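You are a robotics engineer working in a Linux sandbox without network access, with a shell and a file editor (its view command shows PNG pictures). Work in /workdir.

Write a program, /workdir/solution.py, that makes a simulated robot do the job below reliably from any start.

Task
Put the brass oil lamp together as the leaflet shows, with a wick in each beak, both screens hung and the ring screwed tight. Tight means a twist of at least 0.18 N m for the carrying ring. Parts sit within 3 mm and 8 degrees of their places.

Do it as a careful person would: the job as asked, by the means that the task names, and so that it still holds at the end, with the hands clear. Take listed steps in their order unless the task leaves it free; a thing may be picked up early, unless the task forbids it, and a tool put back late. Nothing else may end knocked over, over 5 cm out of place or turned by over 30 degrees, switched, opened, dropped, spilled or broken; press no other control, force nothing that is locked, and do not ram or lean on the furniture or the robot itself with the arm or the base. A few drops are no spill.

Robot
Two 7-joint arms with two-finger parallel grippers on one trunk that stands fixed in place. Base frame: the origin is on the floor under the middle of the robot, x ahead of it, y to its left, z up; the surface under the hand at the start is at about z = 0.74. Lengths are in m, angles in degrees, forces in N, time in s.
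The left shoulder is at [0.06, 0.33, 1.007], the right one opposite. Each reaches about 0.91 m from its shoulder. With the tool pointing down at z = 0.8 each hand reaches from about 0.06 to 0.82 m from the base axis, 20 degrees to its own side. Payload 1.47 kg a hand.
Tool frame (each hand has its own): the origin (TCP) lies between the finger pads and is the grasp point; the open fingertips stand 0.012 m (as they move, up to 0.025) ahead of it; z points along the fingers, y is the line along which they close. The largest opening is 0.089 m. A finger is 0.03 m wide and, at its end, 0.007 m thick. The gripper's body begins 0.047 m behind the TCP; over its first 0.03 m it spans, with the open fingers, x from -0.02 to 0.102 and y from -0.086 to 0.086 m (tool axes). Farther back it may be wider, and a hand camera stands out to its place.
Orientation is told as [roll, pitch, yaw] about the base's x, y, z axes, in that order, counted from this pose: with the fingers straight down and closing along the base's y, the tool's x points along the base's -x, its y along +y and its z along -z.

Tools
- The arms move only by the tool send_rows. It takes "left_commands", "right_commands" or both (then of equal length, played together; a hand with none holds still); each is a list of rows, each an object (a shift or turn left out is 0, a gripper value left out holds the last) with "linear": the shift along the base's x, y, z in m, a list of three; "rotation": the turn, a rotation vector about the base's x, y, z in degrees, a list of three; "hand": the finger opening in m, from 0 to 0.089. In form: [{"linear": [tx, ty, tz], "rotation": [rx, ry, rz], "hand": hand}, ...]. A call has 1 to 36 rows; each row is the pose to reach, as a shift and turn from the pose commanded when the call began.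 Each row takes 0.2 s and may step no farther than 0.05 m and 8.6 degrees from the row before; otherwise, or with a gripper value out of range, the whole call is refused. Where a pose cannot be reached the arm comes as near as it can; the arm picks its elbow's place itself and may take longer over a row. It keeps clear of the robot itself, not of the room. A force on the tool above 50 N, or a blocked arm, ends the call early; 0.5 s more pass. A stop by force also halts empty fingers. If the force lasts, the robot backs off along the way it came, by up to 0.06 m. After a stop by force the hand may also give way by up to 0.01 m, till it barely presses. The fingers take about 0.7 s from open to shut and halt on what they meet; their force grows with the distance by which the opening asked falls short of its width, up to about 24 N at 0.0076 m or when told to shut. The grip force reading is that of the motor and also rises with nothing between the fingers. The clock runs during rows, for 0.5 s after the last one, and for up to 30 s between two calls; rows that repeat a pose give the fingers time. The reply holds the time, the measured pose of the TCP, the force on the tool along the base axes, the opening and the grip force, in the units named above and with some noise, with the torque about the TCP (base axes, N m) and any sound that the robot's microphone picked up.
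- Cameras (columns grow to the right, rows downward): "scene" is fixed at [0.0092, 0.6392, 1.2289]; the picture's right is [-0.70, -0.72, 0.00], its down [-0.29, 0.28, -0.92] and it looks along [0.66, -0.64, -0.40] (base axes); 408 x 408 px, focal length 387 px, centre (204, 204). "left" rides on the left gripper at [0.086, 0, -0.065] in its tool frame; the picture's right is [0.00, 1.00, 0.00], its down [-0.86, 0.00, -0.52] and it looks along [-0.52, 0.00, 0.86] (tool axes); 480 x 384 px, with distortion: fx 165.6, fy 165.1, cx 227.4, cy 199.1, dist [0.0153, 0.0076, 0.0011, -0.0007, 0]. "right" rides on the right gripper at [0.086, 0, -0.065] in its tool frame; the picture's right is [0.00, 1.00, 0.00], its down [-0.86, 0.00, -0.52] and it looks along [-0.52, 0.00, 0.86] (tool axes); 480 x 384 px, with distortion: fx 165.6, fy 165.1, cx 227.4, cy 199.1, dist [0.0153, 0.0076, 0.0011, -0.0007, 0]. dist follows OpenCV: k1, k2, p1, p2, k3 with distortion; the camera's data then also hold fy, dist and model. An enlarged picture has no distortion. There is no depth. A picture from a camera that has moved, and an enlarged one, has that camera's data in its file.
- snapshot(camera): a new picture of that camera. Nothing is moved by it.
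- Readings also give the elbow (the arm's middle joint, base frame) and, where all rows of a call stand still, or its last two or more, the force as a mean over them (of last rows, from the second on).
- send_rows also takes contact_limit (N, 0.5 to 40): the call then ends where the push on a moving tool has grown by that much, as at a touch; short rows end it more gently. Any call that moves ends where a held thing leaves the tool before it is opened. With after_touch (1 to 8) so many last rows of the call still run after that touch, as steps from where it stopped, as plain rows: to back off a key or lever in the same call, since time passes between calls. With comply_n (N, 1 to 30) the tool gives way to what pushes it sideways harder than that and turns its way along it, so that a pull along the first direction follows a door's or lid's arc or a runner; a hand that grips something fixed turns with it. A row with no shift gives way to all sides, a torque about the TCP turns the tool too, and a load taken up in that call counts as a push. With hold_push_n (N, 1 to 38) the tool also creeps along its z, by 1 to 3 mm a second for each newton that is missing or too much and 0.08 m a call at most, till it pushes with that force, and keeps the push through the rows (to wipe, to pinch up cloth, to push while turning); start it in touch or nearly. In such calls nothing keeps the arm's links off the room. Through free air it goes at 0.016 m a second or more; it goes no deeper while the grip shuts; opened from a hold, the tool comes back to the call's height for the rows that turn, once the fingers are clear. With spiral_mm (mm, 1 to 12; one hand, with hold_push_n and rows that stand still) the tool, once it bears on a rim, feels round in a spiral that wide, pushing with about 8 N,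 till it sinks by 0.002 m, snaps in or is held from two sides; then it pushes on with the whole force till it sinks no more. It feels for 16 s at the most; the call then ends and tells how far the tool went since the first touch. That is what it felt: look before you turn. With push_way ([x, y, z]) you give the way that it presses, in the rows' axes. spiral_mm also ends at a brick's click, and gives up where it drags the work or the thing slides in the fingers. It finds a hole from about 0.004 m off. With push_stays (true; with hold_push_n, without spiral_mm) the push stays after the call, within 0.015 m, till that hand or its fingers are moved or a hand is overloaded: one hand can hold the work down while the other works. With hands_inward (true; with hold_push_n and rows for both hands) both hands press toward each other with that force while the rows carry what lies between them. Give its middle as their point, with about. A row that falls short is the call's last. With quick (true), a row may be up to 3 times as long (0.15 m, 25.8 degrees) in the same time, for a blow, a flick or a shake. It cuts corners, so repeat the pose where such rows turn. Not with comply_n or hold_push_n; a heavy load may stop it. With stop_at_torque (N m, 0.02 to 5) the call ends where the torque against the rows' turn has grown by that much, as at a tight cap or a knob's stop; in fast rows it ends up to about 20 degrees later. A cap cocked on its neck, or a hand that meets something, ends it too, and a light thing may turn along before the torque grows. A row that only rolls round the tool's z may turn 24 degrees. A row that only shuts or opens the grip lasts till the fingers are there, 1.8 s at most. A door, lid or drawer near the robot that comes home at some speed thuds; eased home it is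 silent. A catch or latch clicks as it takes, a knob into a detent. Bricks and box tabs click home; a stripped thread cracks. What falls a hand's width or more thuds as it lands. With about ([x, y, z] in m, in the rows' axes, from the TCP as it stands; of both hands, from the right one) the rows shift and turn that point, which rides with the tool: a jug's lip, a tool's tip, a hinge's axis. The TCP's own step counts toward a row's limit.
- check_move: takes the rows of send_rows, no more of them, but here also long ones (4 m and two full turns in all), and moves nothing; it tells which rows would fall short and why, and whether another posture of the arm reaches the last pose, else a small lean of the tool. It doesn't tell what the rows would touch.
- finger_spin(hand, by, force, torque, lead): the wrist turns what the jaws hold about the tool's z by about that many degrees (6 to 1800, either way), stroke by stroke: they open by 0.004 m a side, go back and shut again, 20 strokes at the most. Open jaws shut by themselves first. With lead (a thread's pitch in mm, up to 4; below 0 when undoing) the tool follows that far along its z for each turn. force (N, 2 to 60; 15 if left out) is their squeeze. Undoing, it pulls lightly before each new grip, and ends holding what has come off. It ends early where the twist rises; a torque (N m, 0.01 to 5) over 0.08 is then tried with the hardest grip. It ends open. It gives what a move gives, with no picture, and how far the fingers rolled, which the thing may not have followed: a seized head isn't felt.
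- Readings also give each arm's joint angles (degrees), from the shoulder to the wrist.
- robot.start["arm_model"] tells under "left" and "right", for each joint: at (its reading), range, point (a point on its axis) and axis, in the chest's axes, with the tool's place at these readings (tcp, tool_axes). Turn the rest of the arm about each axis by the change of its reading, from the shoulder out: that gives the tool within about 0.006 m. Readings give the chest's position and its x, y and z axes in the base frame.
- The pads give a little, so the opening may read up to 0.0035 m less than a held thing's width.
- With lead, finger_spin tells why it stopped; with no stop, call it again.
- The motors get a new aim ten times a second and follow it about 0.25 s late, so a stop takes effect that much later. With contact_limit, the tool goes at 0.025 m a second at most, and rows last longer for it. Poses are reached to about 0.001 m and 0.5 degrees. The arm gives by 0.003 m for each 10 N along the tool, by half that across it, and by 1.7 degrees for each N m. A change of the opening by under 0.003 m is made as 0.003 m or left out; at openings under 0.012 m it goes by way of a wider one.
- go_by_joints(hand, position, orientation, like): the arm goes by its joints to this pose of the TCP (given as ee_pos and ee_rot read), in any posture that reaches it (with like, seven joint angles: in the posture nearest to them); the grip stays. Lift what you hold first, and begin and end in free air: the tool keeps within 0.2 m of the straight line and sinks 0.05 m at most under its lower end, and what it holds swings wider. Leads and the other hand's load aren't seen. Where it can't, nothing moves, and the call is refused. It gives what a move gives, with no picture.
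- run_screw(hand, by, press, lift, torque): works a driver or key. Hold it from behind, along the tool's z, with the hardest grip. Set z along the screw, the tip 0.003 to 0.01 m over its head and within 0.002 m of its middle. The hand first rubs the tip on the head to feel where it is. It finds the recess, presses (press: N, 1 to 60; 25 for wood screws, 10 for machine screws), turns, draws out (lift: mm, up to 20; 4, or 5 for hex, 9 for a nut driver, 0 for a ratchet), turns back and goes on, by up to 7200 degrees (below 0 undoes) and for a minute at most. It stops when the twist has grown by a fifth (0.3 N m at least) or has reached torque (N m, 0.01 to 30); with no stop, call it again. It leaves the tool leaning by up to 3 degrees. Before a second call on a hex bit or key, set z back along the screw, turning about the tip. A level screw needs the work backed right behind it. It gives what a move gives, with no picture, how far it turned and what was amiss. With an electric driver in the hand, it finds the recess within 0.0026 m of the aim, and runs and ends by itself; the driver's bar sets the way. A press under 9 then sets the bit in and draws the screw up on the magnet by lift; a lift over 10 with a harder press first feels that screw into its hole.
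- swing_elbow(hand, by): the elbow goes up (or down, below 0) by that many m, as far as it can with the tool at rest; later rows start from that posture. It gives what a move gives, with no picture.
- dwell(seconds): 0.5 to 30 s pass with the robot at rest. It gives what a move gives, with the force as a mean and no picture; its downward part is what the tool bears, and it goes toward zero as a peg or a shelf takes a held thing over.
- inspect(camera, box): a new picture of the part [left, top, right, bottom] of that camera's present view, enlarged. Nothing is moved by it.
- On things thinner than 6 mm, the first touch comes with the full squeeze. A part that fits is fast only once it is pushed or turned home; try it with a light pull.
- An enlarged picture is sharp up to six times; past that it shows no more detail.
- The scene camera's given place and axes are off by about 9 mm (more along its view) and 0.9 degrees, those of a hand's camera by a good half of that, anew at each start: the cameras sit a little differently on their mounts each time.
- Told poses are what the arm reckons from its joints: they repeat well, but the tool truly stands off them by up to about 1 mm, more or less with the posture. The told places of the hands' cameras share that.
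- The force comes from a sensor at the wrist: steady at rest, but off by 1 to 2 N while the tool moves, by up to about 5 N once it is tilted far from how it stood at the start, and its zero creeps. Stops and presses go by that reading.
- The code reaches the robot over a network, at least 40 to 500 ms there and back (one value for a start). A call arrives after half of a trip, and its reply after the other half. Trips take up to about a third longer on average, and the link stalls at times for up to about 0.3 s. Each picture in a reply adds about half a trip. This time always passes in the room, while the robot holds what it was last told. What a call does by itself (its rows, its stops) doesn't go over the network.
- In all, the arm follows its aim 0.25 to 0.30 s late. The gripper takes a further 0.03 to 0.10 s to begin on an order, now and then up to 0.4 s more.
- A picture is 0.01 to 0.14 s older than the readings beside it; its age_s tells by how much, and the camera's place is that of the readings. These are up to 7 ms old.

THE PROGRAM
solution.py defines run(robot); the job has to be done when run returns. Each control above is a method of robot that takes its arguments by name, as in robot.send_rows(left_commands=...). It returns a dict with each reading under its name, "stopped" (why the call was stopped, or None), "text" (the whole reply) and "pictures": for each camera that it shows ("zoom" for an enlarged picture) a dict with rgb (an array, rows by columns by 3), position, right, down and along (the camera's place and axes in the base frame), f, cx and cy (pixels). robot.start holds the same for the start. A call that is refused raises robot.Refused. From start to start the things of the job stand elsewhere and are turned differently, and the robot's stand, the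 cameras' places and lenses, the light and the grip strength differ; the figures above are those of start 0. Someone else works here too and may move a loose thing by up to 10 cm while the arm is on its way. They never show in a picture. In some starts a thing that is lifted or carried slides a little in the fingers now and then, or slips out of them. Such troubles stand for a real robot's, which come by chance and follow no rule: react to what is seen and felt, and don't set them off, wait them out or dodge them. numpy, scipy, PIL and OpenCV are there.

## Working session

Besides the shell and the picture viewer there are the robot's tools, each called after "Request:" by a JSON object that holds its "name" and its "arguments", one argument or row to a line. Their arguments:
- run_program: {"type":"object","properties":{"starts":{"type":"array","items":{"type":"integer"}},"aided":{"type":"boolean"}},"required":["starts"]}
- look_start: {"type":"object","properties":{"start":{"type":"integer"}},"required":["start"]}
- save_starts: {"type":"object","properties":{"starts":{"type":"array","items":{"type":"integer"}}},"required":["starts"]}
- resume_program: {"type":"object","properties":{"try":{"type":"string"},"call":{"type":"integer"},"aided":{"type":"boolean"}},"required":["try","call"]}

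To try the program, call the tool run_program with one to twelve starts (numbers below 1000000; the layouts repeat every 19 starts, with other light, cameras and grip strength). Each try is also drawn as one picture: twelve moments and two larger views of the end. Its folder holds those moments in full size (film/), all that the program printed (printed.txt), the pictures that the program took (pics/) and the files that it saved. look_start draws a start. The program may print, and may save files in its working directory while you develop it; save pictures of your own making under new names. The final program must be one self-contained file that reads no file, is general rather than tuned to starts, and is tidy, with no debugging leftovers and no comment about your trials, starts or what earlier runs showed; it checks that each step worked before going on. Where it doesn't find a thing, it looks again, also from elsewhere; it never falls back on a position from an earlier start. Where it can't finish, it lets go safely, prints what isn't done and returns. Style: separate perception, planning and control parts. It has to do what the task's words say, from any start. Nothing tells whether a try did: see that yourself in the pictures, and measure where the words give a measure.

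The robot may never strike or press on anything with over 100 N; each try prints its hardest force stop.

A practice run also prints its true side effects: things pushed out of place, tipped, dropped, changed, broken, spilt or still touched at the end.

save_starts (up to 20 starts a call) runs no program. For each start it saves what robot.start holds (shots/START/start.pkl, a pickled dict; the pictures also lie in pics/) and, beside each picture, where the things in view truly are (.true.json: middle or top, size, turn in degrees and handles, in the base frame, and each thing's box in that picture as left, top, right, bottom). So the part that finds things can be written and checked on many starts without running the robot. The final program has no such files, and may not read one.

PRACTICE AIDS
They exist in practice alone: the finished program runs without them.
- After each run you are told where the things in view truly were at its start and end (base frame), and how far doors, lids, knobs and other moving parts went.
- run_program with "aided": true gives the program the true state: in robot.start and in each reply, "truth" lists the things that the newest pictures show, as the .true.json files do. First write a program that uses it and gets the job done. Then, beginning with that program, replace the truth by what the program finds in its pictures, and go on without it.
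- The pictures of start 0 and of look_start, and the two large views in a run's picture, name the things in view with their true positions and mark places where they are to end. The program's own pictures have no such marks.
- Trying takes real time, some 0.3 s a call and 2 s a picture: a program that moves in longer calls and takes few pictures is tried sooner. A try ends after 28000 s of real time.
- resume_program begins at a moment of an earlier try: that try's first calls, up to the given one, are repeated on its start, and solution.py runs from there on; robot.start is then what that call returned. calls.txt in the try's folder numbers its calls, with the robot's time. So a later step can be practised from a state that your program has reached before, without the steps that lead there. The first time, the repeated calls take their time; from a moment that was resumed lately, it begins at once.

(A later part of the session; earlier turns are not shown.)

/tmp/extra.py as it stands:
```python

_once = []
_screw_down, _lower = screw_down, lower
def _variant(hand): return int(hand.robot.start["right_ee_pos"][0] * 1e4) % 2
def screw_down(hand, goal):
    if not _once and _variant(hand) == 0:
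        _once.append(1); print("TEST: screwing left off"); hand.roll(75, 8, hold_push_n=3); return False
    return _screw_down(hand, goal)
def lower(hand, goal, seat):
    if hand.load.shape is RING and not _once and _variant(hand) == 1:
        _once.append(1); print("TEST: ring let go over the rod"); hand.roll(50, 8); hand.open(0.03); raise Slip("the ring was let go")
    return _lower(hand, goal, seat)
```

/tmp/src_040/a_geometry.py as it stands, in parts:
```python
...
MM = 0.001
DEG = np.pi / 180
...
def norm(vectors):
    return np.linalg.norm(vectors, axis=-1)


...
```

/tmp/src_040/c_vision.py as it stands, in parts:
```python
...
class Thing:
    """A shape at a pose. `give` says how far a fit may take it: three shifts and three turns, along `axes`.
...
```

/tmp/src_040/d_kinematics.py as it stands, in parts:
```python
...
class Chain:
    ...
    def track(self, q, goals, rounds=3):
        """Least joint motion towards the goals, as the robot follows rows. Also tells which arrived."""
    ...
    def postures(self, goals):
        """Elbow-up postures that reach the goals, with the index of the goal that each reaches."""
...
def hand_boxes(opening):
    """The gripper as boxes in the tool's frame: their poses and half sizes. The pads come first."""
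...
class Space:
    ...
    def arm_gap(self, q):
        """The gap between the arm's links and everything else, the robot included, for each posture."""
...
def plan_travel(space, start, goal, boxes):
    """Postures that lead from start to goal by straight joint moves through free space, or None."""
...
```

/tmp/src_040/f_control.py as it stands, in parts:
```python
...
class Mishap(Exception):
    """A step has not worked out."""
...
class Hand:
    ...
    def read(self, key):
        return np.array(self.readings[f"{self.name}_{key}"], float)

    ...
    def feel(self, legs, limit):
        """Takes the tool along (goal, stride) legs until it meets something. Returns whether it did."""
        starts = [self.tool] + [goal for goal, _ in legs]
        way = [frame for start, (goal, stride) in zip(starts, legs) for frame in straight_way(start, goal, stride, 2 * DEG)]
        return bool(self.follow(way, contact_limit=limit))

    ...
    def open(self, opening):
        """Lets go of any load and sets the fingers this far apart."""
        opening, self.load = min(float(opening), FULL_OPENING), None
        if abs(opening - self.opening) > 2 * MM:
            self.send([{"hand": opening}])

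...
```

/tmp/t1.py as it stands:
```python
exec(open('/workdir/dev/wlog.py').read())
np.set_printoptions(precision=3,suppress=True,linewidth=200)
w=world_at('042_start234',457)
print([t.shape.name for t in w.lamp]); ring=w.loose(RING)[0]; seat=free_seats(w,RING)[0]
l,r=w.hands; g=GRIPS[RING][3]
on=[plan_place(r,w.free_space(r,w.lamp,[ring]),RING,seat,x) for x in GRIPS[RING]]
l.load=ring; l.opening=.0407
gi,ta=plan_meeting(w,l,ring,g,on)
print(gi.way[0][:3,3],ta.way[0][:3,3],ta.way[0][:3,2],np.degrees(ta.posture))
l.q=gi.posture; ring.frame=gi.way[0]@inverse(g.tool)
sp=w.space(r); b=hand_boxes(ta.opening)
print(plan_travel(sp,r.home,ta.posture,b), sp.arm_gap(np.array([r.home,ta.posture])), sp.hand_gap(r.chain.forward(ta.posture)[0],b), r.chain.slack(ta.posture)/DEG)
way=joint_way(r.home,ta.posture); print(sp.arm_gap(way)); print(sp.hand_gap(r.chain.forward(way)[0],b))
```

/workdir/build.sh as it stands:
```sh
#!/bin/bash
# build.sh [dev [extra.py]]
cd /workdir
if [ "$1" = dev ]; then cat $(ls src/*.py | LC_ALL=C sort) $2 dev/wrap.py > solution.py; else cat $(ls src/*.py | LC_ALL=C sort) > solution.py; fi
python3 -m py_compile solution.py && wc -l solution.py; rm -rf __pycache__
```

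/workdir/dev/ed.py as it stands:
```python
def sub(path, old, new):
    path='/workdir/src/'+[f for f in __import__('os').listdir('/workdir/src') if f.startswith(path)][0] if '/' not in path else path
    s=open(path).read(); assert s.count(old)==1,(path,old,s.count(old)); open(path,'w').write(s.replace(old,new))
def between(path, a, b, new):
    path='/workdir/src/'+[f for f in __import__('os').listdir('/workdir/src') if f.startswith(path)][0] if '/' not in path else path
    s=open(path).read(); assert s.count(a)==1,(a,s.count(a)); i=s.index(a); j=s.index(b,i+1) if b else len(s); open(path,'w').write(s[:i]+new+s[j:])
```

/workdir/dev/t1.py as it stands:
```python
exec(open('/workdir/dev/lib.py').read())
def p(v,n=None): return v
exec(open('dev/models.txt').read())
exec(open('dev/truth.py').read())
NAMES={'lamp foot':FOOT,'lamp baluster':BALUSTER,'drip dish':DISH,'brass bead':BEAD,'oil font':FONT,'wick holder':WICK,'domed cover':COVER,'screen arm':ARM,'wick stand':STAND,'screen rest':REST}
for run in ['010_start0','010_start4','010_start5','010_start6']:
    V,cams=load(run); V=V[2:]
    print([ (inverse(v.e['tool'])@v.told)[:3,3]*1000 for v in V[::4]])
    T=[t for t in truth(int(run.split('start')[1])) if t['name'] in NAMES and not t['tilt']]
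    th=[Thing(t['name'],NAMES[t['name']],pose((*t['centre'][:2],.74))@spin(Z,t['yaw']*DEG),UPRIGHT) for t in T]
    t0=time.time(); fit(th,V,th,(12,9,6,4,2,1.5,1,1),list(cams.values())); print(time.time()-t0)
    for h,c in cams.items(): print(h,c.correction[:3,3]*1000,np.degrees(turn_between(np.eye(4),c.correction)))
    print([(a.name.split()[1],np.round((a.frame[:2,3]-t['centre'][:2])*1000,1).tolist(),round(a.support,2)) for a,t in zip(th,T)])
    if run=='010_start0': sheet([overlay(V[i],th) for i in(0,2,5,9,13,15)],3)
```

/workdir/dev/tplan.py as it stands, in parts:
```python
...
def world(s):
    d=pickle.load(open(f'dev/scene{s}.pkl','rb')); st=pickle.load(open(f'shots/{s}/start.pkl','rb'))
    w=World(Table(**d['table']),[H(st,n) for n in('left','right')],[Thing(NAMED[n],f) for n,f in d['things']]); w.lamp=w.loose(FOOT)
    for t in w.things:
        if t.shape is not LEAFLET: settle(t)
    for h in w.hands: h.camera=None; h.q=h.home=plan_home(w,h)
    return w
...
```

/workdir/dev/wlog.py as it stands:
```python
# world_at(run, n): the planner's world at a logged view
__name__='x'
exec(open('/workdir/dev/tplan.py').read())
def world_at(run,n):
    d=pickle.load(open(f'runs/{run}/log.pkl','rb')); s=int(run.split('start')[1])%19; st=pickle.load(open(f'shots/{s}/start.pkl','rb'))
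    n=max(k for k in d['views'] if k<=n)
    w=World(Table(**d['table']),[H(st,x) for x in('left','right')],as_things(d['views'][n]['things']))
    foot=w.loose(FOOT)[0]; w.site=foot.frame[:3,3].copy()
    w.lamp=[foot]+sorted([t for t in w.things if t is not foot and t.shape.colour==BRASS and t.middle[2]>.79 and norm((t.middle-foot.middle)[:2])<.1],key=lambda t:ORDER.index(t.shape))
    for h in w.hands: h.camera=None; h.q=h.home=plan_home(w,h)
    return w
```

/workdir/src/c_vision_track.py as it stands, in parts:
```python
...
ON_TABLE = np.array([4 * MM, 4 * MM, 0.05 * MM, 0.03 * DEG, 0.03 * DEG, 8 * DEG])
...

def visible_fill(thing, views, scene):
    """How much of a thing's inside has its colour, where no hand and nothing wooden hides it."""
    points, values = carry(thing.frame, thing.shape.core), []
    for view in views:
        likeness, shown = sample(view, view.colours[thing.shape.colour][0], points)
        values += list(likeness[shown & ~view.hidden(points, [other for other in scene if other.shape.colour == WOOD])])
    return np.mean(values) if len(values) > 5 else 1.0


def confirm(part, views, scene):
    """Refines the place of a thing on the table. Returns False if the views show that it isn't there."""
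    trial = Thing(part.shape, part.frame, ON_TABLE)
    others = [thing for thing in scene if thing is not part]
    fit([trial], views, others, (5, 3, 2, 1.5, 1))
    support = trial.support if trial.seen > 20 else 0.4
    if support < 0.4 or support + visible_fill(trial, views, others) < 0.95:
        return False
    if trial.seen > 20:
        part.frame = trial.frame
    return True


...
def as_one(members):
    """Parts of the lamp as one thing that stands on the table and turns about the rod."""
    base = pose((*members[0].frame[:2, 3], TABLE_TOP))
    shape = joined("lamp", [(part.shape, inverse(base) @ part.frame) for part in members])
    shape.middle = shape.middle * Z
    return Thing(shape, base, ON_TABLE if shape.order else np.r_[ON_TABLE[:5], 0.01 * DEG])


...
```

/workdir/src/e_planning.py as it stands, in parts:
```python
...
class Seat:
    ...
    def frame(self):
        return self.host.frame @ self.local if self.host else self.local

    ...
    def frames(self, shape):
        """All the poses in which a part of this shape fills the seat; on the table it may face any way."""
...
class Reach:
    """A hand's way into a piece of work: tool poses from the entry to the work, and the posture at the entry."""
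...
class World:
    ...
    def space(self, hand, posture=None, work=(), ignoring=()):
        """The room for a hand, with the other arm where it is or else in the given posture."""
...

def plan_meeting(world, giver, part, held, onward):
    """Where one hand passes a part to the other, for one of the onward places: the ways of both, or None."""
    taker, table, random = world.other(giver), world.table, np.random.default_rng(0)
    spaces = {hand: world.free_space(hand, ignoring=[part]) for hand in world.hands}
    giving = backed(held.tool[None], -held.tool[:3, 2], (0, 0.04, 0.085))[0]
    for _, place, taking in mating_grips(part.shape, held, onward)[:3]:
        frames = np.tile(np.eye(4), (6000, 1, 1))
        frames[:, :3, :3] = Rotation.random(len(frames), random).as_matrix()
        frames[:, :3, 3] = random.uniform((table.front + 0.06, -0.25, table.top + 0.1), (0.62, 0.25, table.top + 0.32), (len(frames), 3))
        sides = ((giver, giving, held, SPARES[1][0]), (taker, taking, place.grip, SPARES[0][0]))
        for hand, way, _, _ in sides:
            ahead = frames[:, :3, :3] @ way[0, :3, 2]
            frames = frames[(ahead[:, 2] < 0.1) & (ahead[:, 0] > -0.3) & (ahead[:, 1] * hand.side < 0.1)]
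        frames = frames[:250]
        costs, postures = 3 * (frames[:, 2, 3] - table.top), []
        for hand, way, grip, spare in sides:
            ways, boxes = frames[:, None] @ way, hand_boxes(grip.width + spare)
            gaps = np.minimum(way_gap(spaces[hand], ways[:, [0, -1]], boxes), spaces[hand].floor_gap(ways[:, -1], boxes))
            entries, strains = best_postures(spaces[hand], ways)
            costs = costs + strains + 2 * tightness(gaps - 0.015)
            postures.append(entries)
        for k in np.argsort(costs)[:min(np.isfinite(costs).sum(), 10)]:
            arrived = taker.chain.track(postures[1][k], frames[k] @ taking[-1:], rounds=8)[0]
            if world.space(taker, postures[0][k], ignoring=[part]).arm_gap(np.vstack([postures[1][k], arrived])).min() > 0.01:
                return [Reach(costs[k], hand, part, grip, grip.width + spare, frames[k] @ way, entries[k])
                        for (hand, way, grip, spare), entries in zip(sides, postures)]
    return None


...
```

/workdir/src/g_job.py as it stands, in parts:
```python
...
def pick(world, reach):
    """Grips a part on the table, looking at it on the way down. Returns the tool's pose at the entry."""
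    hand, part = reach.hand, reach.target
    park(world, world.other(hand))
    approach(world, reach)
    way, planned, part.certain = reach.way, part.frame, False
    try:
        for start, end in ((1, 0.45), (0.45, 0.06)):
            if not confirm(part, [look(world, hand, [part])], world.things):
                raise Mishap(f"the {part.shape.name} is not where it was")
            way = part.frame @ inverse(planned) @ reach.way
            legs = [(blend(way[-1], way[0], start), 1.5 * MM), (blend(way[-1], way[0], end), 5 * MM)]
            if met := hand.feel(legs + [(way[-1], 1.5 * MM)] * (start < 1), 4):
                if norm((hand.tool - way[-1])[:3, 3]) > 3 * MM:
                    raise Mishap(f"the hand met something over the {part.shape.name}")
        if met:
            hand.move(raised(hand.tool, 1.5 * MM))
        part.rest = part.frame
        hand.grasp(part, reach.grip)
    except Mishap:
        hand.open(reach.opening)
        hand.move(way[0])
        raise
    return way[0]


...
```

```bash
cd /workdir; export OMP_NUM_THREADS=1 OPENBLAS_NUM_THREADS=1; rm -rf /tmp/src_042; cp -r src /tmp/src_042
cat > /tmp/e1.py <<'E'
exec(open('/workdir/dev/ed.py').read())
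sub('e_plan','''        for k in np.argsort(costs)[:min(np.isfinite(costs).sum(), 10)]:
            arrived = taker.chain.track(postures[1][k], frames[k] @ taking[-1:], rounds=8)[0]
            if world.space(taker, postures[0][k], ignoring=[part]).arm_gap(np.vstack([postures[1][k], arrived])).min() > 0.01:
                return [Reach(costs[k], hand, part, grip, grip.width + spare, frames[k] @ way, entries[k])
                        for (hand, way, grip, spare), entries in zip(sides, postures)]
    return None
''','''        for k in np.argsort(costs)[:min(np.isfinite(costs).sum(), 10)]:
            meeting = [Reach(costs[k], hand, part, grip, grip.width + spare, frames[k] @ way, entries[k])
                       for (hand, way, grip, spare), entries in zip(sides, postures)]
            if can_meet(world, *meeting, Thing(part.shape, frames[k])):
                return meeting
    return None
''')
sub('e_plan','''def plan_meeting(world, giver, part, held, onward):
''','''def can_meet(world, giving, taking, offered):
    """Whether the taking hand gets to a part that the giving one holds out."""
    taker = taking.hand
    room = replace(world, things=[*world.things, offered]).space(taker, giving.posture, ignoring=[giving.target])
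    arrived = taker.chain.track(taking.posture, taking.way[-1:], rounds=8)[0]
    return (room.arm_gap(np.vstack([taking.posture, arrived])).min() > 0.01
            and plan_travel(room, taker.home, taking.posture, hand_boxes(taking.opening)) is not None)


def plan_meeting(world, giver, part, held, onward):
''')
sub('c_vision_track','''def visible_fill(''','''def on_table(shape, frame):
    """A thing that a fit may slide along the table, and turn if its turn can be seen."""
    return Thing(shape, frame, ON_TABLE if shape.order or abs(frame[2, 2]) < 0.99 else np.r_[ON_TABLE[:5], 0.01 * DEG])


def visible_fill(''')
sub('c_vision_track','trial = Thing(part.shape, part.frame, ON_TABLE)','trial = on_table(part.shape, part.frame)')
sub('c_vision_track','return Thing(shape, base, ON_TABLE if shape.order else np.r_[ON_TABLE[:5], 0.01 * DEG])','return on_table(shape, base)')
sub('g_job','''            if met := hand.feel(legs + [(way[-1], 1.5 * MM)] * (start < 1), 4):
                if norm((hand.tool - way[-1])[:3, 3]) > 3 * MM:
                    raise Mishap(f"the hand met something over the {part.shape.name}")
''','''            if met := hand.feel(legs + [(way[-1], 1.5 * MM)] * (start < 1), 4):
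                break
        if norm((hand.tool - way[-1])[:3, 3]) > (3 if met else 5) * MM:
            raise Mishap(f"the hand did not get down to the {part.shape.name}")
''')
E
python3 /tmp/e1.py; ./build.sh dev; time python3 /tmp/t1.py; grep -h "^CONFIRM" runs/04[12]*/log.txt | python3 -c "
import sys,re,collections
d=collections.defaultdict(list)
for l in sys.stdin:
    m=re.match(r'CONFIRM (.*) (True|False) d\[(.*)\] r\[(.*)\]',l); d[m[1]].append(abs(float(m[4].split()[2])))
for k,v in d.items(): v.sort(); print(k,len(v),v[len(v)//2],v[-5:])
"
```

```text
2720 solution.py
['foot', 'baluster', 'drip dish', 'bead', 'oil font', 'wick holder', 'wick holder', 'wick holder', 'wick holder', 'cover', 'screen arm', 'screen', 'screen']
[ 0.503 -0.016  0.882] [ 0.502 -0.07   0.999] [-0.008  0.294 -0.956] [ -56.052   16.881   87.079  112.672   -2.174   58.166 -141.85 ]
[array([-0.978,  0.295,  1.52 ,  1.966, -0.038,  1.015, -2.476])] [0.03 0.03] [0.03] 28.14999611023646
[0.03 0.03 0.03 0.03 0.03 0.03 0.03 0.03 0.03 0.03 0.03 0.03 0.03 0.03 0.03 0.03 0.03 0.03 0.03 0.03 0.03 0.03 0.03 0.03 0.03 0.03 0.03 0.03 0.03]
[0.03 0.03 0.03 0.03 0.03 0.03 0.03 0.03 0.03 0.03 0.03 0.03 0.03 0.03 0.03 0.03 0.03 0.03 0.03 0.03 0.03 0.03 0.03 0.03 0.03 0.03 0.03 0.03 0.03]
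foot 66 1.7 [3.3, 3.4, 3.8, 3.9, 4.8]
baluster 52 1.9 [4.9, 5.0, 5.3, 5.4, 5.5]
drip dish 56 0.7 [1.9, 2.0, 2.3, 2.9, 3.6]
bead 57 0.8 [3.5, 3.5, 4.2, 4.9, 5.0]
oil font 53 0.0 [0.1, 0.1, 0.2, 0.2, 0.2]
wick holder 202 0.8 [3.2, 3.5, 4.1, 10.3, 25.7]
cover 56 1.1 [3.3, 3.6, 3.7, 4.6, 5.4]
screen arm 57 0.0 [0.1, 0.1, 0.1, 0.1, 0.1]
screen 116 0.4 [2.8, 3.0, 3.2, 3.2, 6.3]
carrying ring 54 0.1 [0.5, 0.6, 0.6, 0.7, 1.2]
real	0m3.818s
user	0m3.714s
sys	0m0.100s
```

```bash
cd /workdir; for n in 100 120 125 130 135; do echo $n $(awk -v n=$n 'length>n' src/*.py | wc -l); done; awk 'length>120 {print FILENAME":"FNR": "$0}' src/*.py; python3 -m pyflakes --version; python3 -m pycodestyle --version; python3 -m black --version
```

```text
100 297
120 64
125 25
130 11
135 3
src/b_shapes.py:55:         return np.vstack([0.75 * (piece[random.integers(len(piece), size=count)] - piece.mean(axis=0)) + piece.mean(axis=0)
src/b_shapes.py:81:                  [carry(at, piece) for shape, at in members for piece in shape.others], int(any(shape.order for shape, _ in members)))
src/b_shapes.py:101:     lathe((3.9, 0), (3.9, 12), sides=16), lathe((7.5, 11.6), (7.5, 13.4), sides=16), lathe((5.9, 12), (5.9, 25.4), sides=16)],
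src/b_shapes.py:104:     lathe((27, 0), (27, 3), (21.3, 7), (14.8, 11), (8, 14), sides=32), lathe((8.9, 13), (8.9, 24)), lathe((8.9, 24), (10.6, 26))])
src/b_shapes.py:115:     lathe((11.7, 0), (11.7, 4.7), (5.2, 18)), *hoop(36.3, [(20.4, 0), (18.6, 3), (15.3, 3), (13.5, 0), (15.3, -3), (18.6, -3)])],
src/b_shapes.py:118:     block((-95, 95), (-25, 25), (0, 9)), *(lathe((10.2, 6), (10.2, 26), sides=12, at=(x, 0, 0)) for x in (-66, -22, 22, 66))],
src/b_shapes.py:121:     block((-70, 70), (-35, 35), (0, 10)), *(block((x - 7, x + 7), (-9, 9), (6, 64)) for x in (-26, 46))], order=1, grain=3 * MM)
src/b_shapes.py:122: LEAFLET = Shape("leaflet", PAPER, [MM * np.array([(x, y, z) for y in (-212, 212) for x, z in ((0, 0), (135, 267), (195, 0))])],
src/b_shapes.py:126: STOCK = {STAND: 1, REST: 1, FOOT: 1, DISH: 1, FONT: 1, COVER: 1, ARM: 1, SCREEN: 2, BALUSTER: 1, RING: 1, BEAD: 1, WICK: 4}
src/c_vision.py:101:         rays = np.c_[(np.atleast_2d(pixels) - self.centre) / self.f, np.ones(len(np.atleast_2d(pixels)))] @ frame[:3, :3].T
src/c_vision.py:133:         return pixels, {i: shape.ends[i] + cv2.convexHull(flat[shape.ends[i]:shape.ends[i + 1]], returnPoints=False)[:, 0]
src/c_vision.py:151:         poses, halves = merged([self.blinds] + [(thing.frame @ thing.shape.boxes[0], thing.shape.boxes[1] - MM) for thing in things])
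src/c_vision_find.py:21:         return (x > self.front + margin) & (x < self.back - margin) & (y > self.right + margin) & (y < self.left - margin)
src/c_vision_find.py:45:     colours, shown = sample(view, view.rgb, level_grid(np.linspace(0.42, 0.62, 40), eye[1] + np.linspace(-0.22, 0.22, 80)))
src/c_vision_find.py:54:     board = cv2.morphologyEx(np.max([values * shown for values, shown in samples], axis=0), cv2.MORPH_CLOSE, np.ones((7, 7)))
src/c_vision_find.py:77:         scores = sum(vote(views, colour, points @ np.swapaxes(trials[:, :3, :3], 1, 2) + trials[:, None, :3, 3]).mean(axis=1)
src/c_vision_find.py:109:     _, labels, stats, centres = cv2.connectedComponentsWithStats(cv2.morphologyEx(mask, cv2.MORPH_OPEN, np.ones((2, 2))))
src/c_vision_find.py:134:             frames.append(pose(-np.r_[carry(frame, shape.middle)[:2], carry(frame, shape.vertices)[:, 2].min()]) @ frame)
src/c_vision_find.py:200:     """How well a fitted thing agrees with the views, up to 1. One that would be sunk in the table or afloat has none."""
src/c_vision_find.py:208:     return over_table(thing) > 0.01 and all(norm(other.middle - thing.middle) > other.shape.radius + thing.shape.radius for other in props)
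src/c_vision_find.py:227:             fit([trial], shown, scene + [match for _, match in matches if norm(match.middle - trial.middle) > outline.radius],
src/c_vision_find.py:237:             found.append(hooked(best, [view for view in views if view.may_show(best)], scene + found) if shape is SCREEN else best)
src/c_vision_find.py:255:     if norm(thing.middle - other.middle) > thing.shape.radius + other.shape.radius or other.shape.colour != thing.shape.colour:
src/c_vision_find.py:276:     edges = np.vstack([np.linspace(a, b, 6)[1:] for piece in SCREEN.pieces[1:] for a, b in itertools.combinations(piece, 2)
src/c_vision_find.py:284:     trials = [lying(SCREEN, plate.frame @ twist(np.r_[0, 0, 0, np.pi * axis], PLATE.middle)) for axis in (0 * X, X, Y, Z)]
src/c_vision_track.py:89:         arm.frame = levelled(arm) @ spin(Z, np.pi * behind) @ twist(np.r_[0, 0, 0, 0, ARM_TIP * (len(screens) == 1), 0], ARM.middle)
src/c_vision_track.py:140:         if trial.seen > max(80 if held.support > 0.4 else 50, 0.6 * held.seen) and trial.support > max(best.support, 0.5):
src/c_vision_track.py:146:     """The area that a part alone would fill in the views, with no other brass behind it, and the share of brass there."""
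src/c_vision_track.py:156:             spots = spots[~view.hidden(carry(view.frame, depth * np.c_[(spots - view.centre) / view.f, np.ones(len(spots))]))]
src/c_vision_track.py:166:     near = norm(trial.middle - part.middle) < 4 * MM and norm(np.cross(trial.frame[:3, 2], part.frame[:3, 2])) < 12 * DEG
src/d_kinematics.py:117: HAND_SPHERES = np.array([(0, 0, -0.115, 0.065), (0, 0.04, -0.06, 0.05), (0, -0.04, -0.06, 0.05), (0, 0.035, -0.005, 0.035),
src/d_kinematics.py:147:     cloud = cloud[np.all((cloud[:, :3] > middles.min(axis=0) - span) & (cloud[:, :3] < middles.max(axis=0) + span), axis=1)]
src/d_kinematics.py:178:         return np.min([walls.min(axis=1), box_gap(tools, boxes, self.things), 3 * box_gap(tools, boxes, self.work)], axis=0)
src/e_planning.py:24:     return [Grip(pose(contact) @ axes @ spin(Y, lean * DEG) @ TOOL_DOWN @ pad @ spin(Z, flip), width * MM, contact, cost)
src/e_planning.py:42:     + grips(11.8, (0, 0, 23.5), (30, 65), 3.2, -12.8, cost=0.7) + grips(11.8, (0, 0, 23), (98, 115), 3.5, 12.5, cost=0.7),
src/e_planning.py:50:     + grips(48, (-1, 0, 1.6), (50,), 8, cost=0.35) + grips(48, (-1, 0, 8), (50,), 6, cost=0.5)  # a camera sees these edge on
src/e_planning.py:52:     + [grip for roll in (33, -33) for grip in grips(53.5, (-1, 0, 1.3), (50, 67, 85, 100), 6, 0, spin(X, roll * DEG), 0.7)]
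src/e_planning.py:53:     + [grip for roll in (70, -70) for grip in grips(64.2, (-1, 0, 0), (60, 75, 105, 120), 6, 0, spin(X, roll * DEG), 1.1)]
src/e_planning.py:60: STACK = {BALUSTER: 40 * MM, DISH: 78 * MM, BEAD: 98 * MM, FONT: 118 * MM, COVER: 148 * MM, ARM: 174 * MM, RING: 196 * MM}
src/e_planning.py:126:     between = [np.linspace(a, b, int(norm((b - a)[:, :3, 3]).max(initial=0) / 0.018) + 2)[1:-1] for a, b in zip(corners, corners[1:])]
src/e_planning.py:160:     options = np.array([tightness(way_gap(space, ways, hand_boxes(grip.width + spare))) + cost for spare, cost in SPARES])
src/e_planning.py:200:     `attempts` counts what has been tried since a part was last put anywhere: picks by hand and grip, pushes by their way.
src/e_planning.py:260:         sunk, depth = inverse(arm.frame) @ raised(levelled(arm), -sag), 13.3 * MM + sag * (1 + len(world.mounted(SCREEN)))
src/e_planning.py:269:     return [seat for seat in seats if all(norm(seat.frame[:3, 3] - part.frame[:3, 3]) > 0.02 for part in world.mounted(shape))]
src/e_planning.py:320:     """How the other hand can take a held part, clear of the hand that holds it: (cost, place, way in the part's frame)."""
src/e_planning.py:353:         frames[:, :3, 3] = random.uniform((table.front + 0.06, -0.25, table.top + 0.1), (0.62, 0.25, table.top + 0.32), (len(frames), 3))
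src/e_planning.py:362:             gaps = np.minimum(way_gap(spaces[hand], ways[:, [0, -1]], boxes), spaces[hand].floor_gap(ways[:, -1], boxes))
src/e_planning.py:385:     spots = level_grid(np.arange(max(table.front + 0.08, 0.36), 0.64, 0.01), np.arange(-0.16, 0.17, 0.01)).reshape(-1, 3)
src/e_planning.py:409:     spots = level_grid(np.arange(table.front, table.back, 0.03), np.arange(table.right, table.left, 0.03)).reshape(-1, 3)
src/e_planning.py:440:     gaps = {thing: distances_to([thing], points).min() for thing in world.loose() if thing.shape in GRIPS and thing not in parts}
src/e_planning.py:448:         return plan_fetch(replace(world, things=[thing for thing in world.things if thing not in gone]), candidates, seats)
src/e_planning.py:462:     """The ways in which a part can slide this far along the table, among them those along its nearest neighbour, and their costs."""
src/e_planning.py:474:             crowding += sum(PASSING / 2 for edge in (0.01, 0.025, 0.04) if not world.table.holds(end, part.shape.radius + edge))
src/e_planning.py:480:     """Poses of shut fingers that push along x with their lowest band, from the origin, and half the width of that band."""
src/e_planning.py:502:         start = pose((part.middle + way * (np.min((points - part.middle) @ way) - 0.006)) * (1, 1, 0)) @ spin(Z, heading(way))
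src/e_planning.py:506:             ways.append(np.stack([start @ pose((along, 0, table.top + height + up)) @ tools for along, up in steps], axis=1))
src/e_planning.py:507:             costs.append(cost + 40 * height + 0.5 * side ** 2 + 2 * (1 + tools[:, 2, 2]) + 70 * np.maximum(0.016 - halves, 0))
src/e_planning.py:515:             totals = costs[batch] + tightness(np.minimum(way_gap(space, paths, boxes), 3 * box_gap(paths[:, 2], boxes, part.cloud)))
src/e_planning.py:518:                                     for k, posture, strain in zip(usable, *best_postures(space, paths[usable])) if np.isfinite(strain)))
src/e_planning.py:584:             for x, y, yaw, dip in ((0.02, 0, 0, 58), (0.14, -0.07, 10, 50), (0.47, -0.03, 170, 66), (0.30, 0.03, 180, 59))]
src/f_control.py:82:             rows = [{"linear": (frame - start)[:3, 3].tolist(), "rotation": np.degrees(turn_between(start, frame)).tolist()}
src/f_control.py:97:         way = [frame for start, (goal, stride) in zip(starts, legs) for frame in straight_way(start, goal, stride, 2 * DEG)]
src/g_job.py:44:     corners = [carry(thing.frame, box_corners((thing.shape.boxes[0], thing.shape.boxes[1] + margin))) for thing in things]
src/g_job.py:599:     undone = [f"{shape.name} not mounted" for shape in missing(world.lamp) if shape in ORDER] + ["ring not tight"] * (not world.tight)
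python3.13: No module named pyflakes
python3.13: No module named pycodestyle
python3.13: No module named black
```

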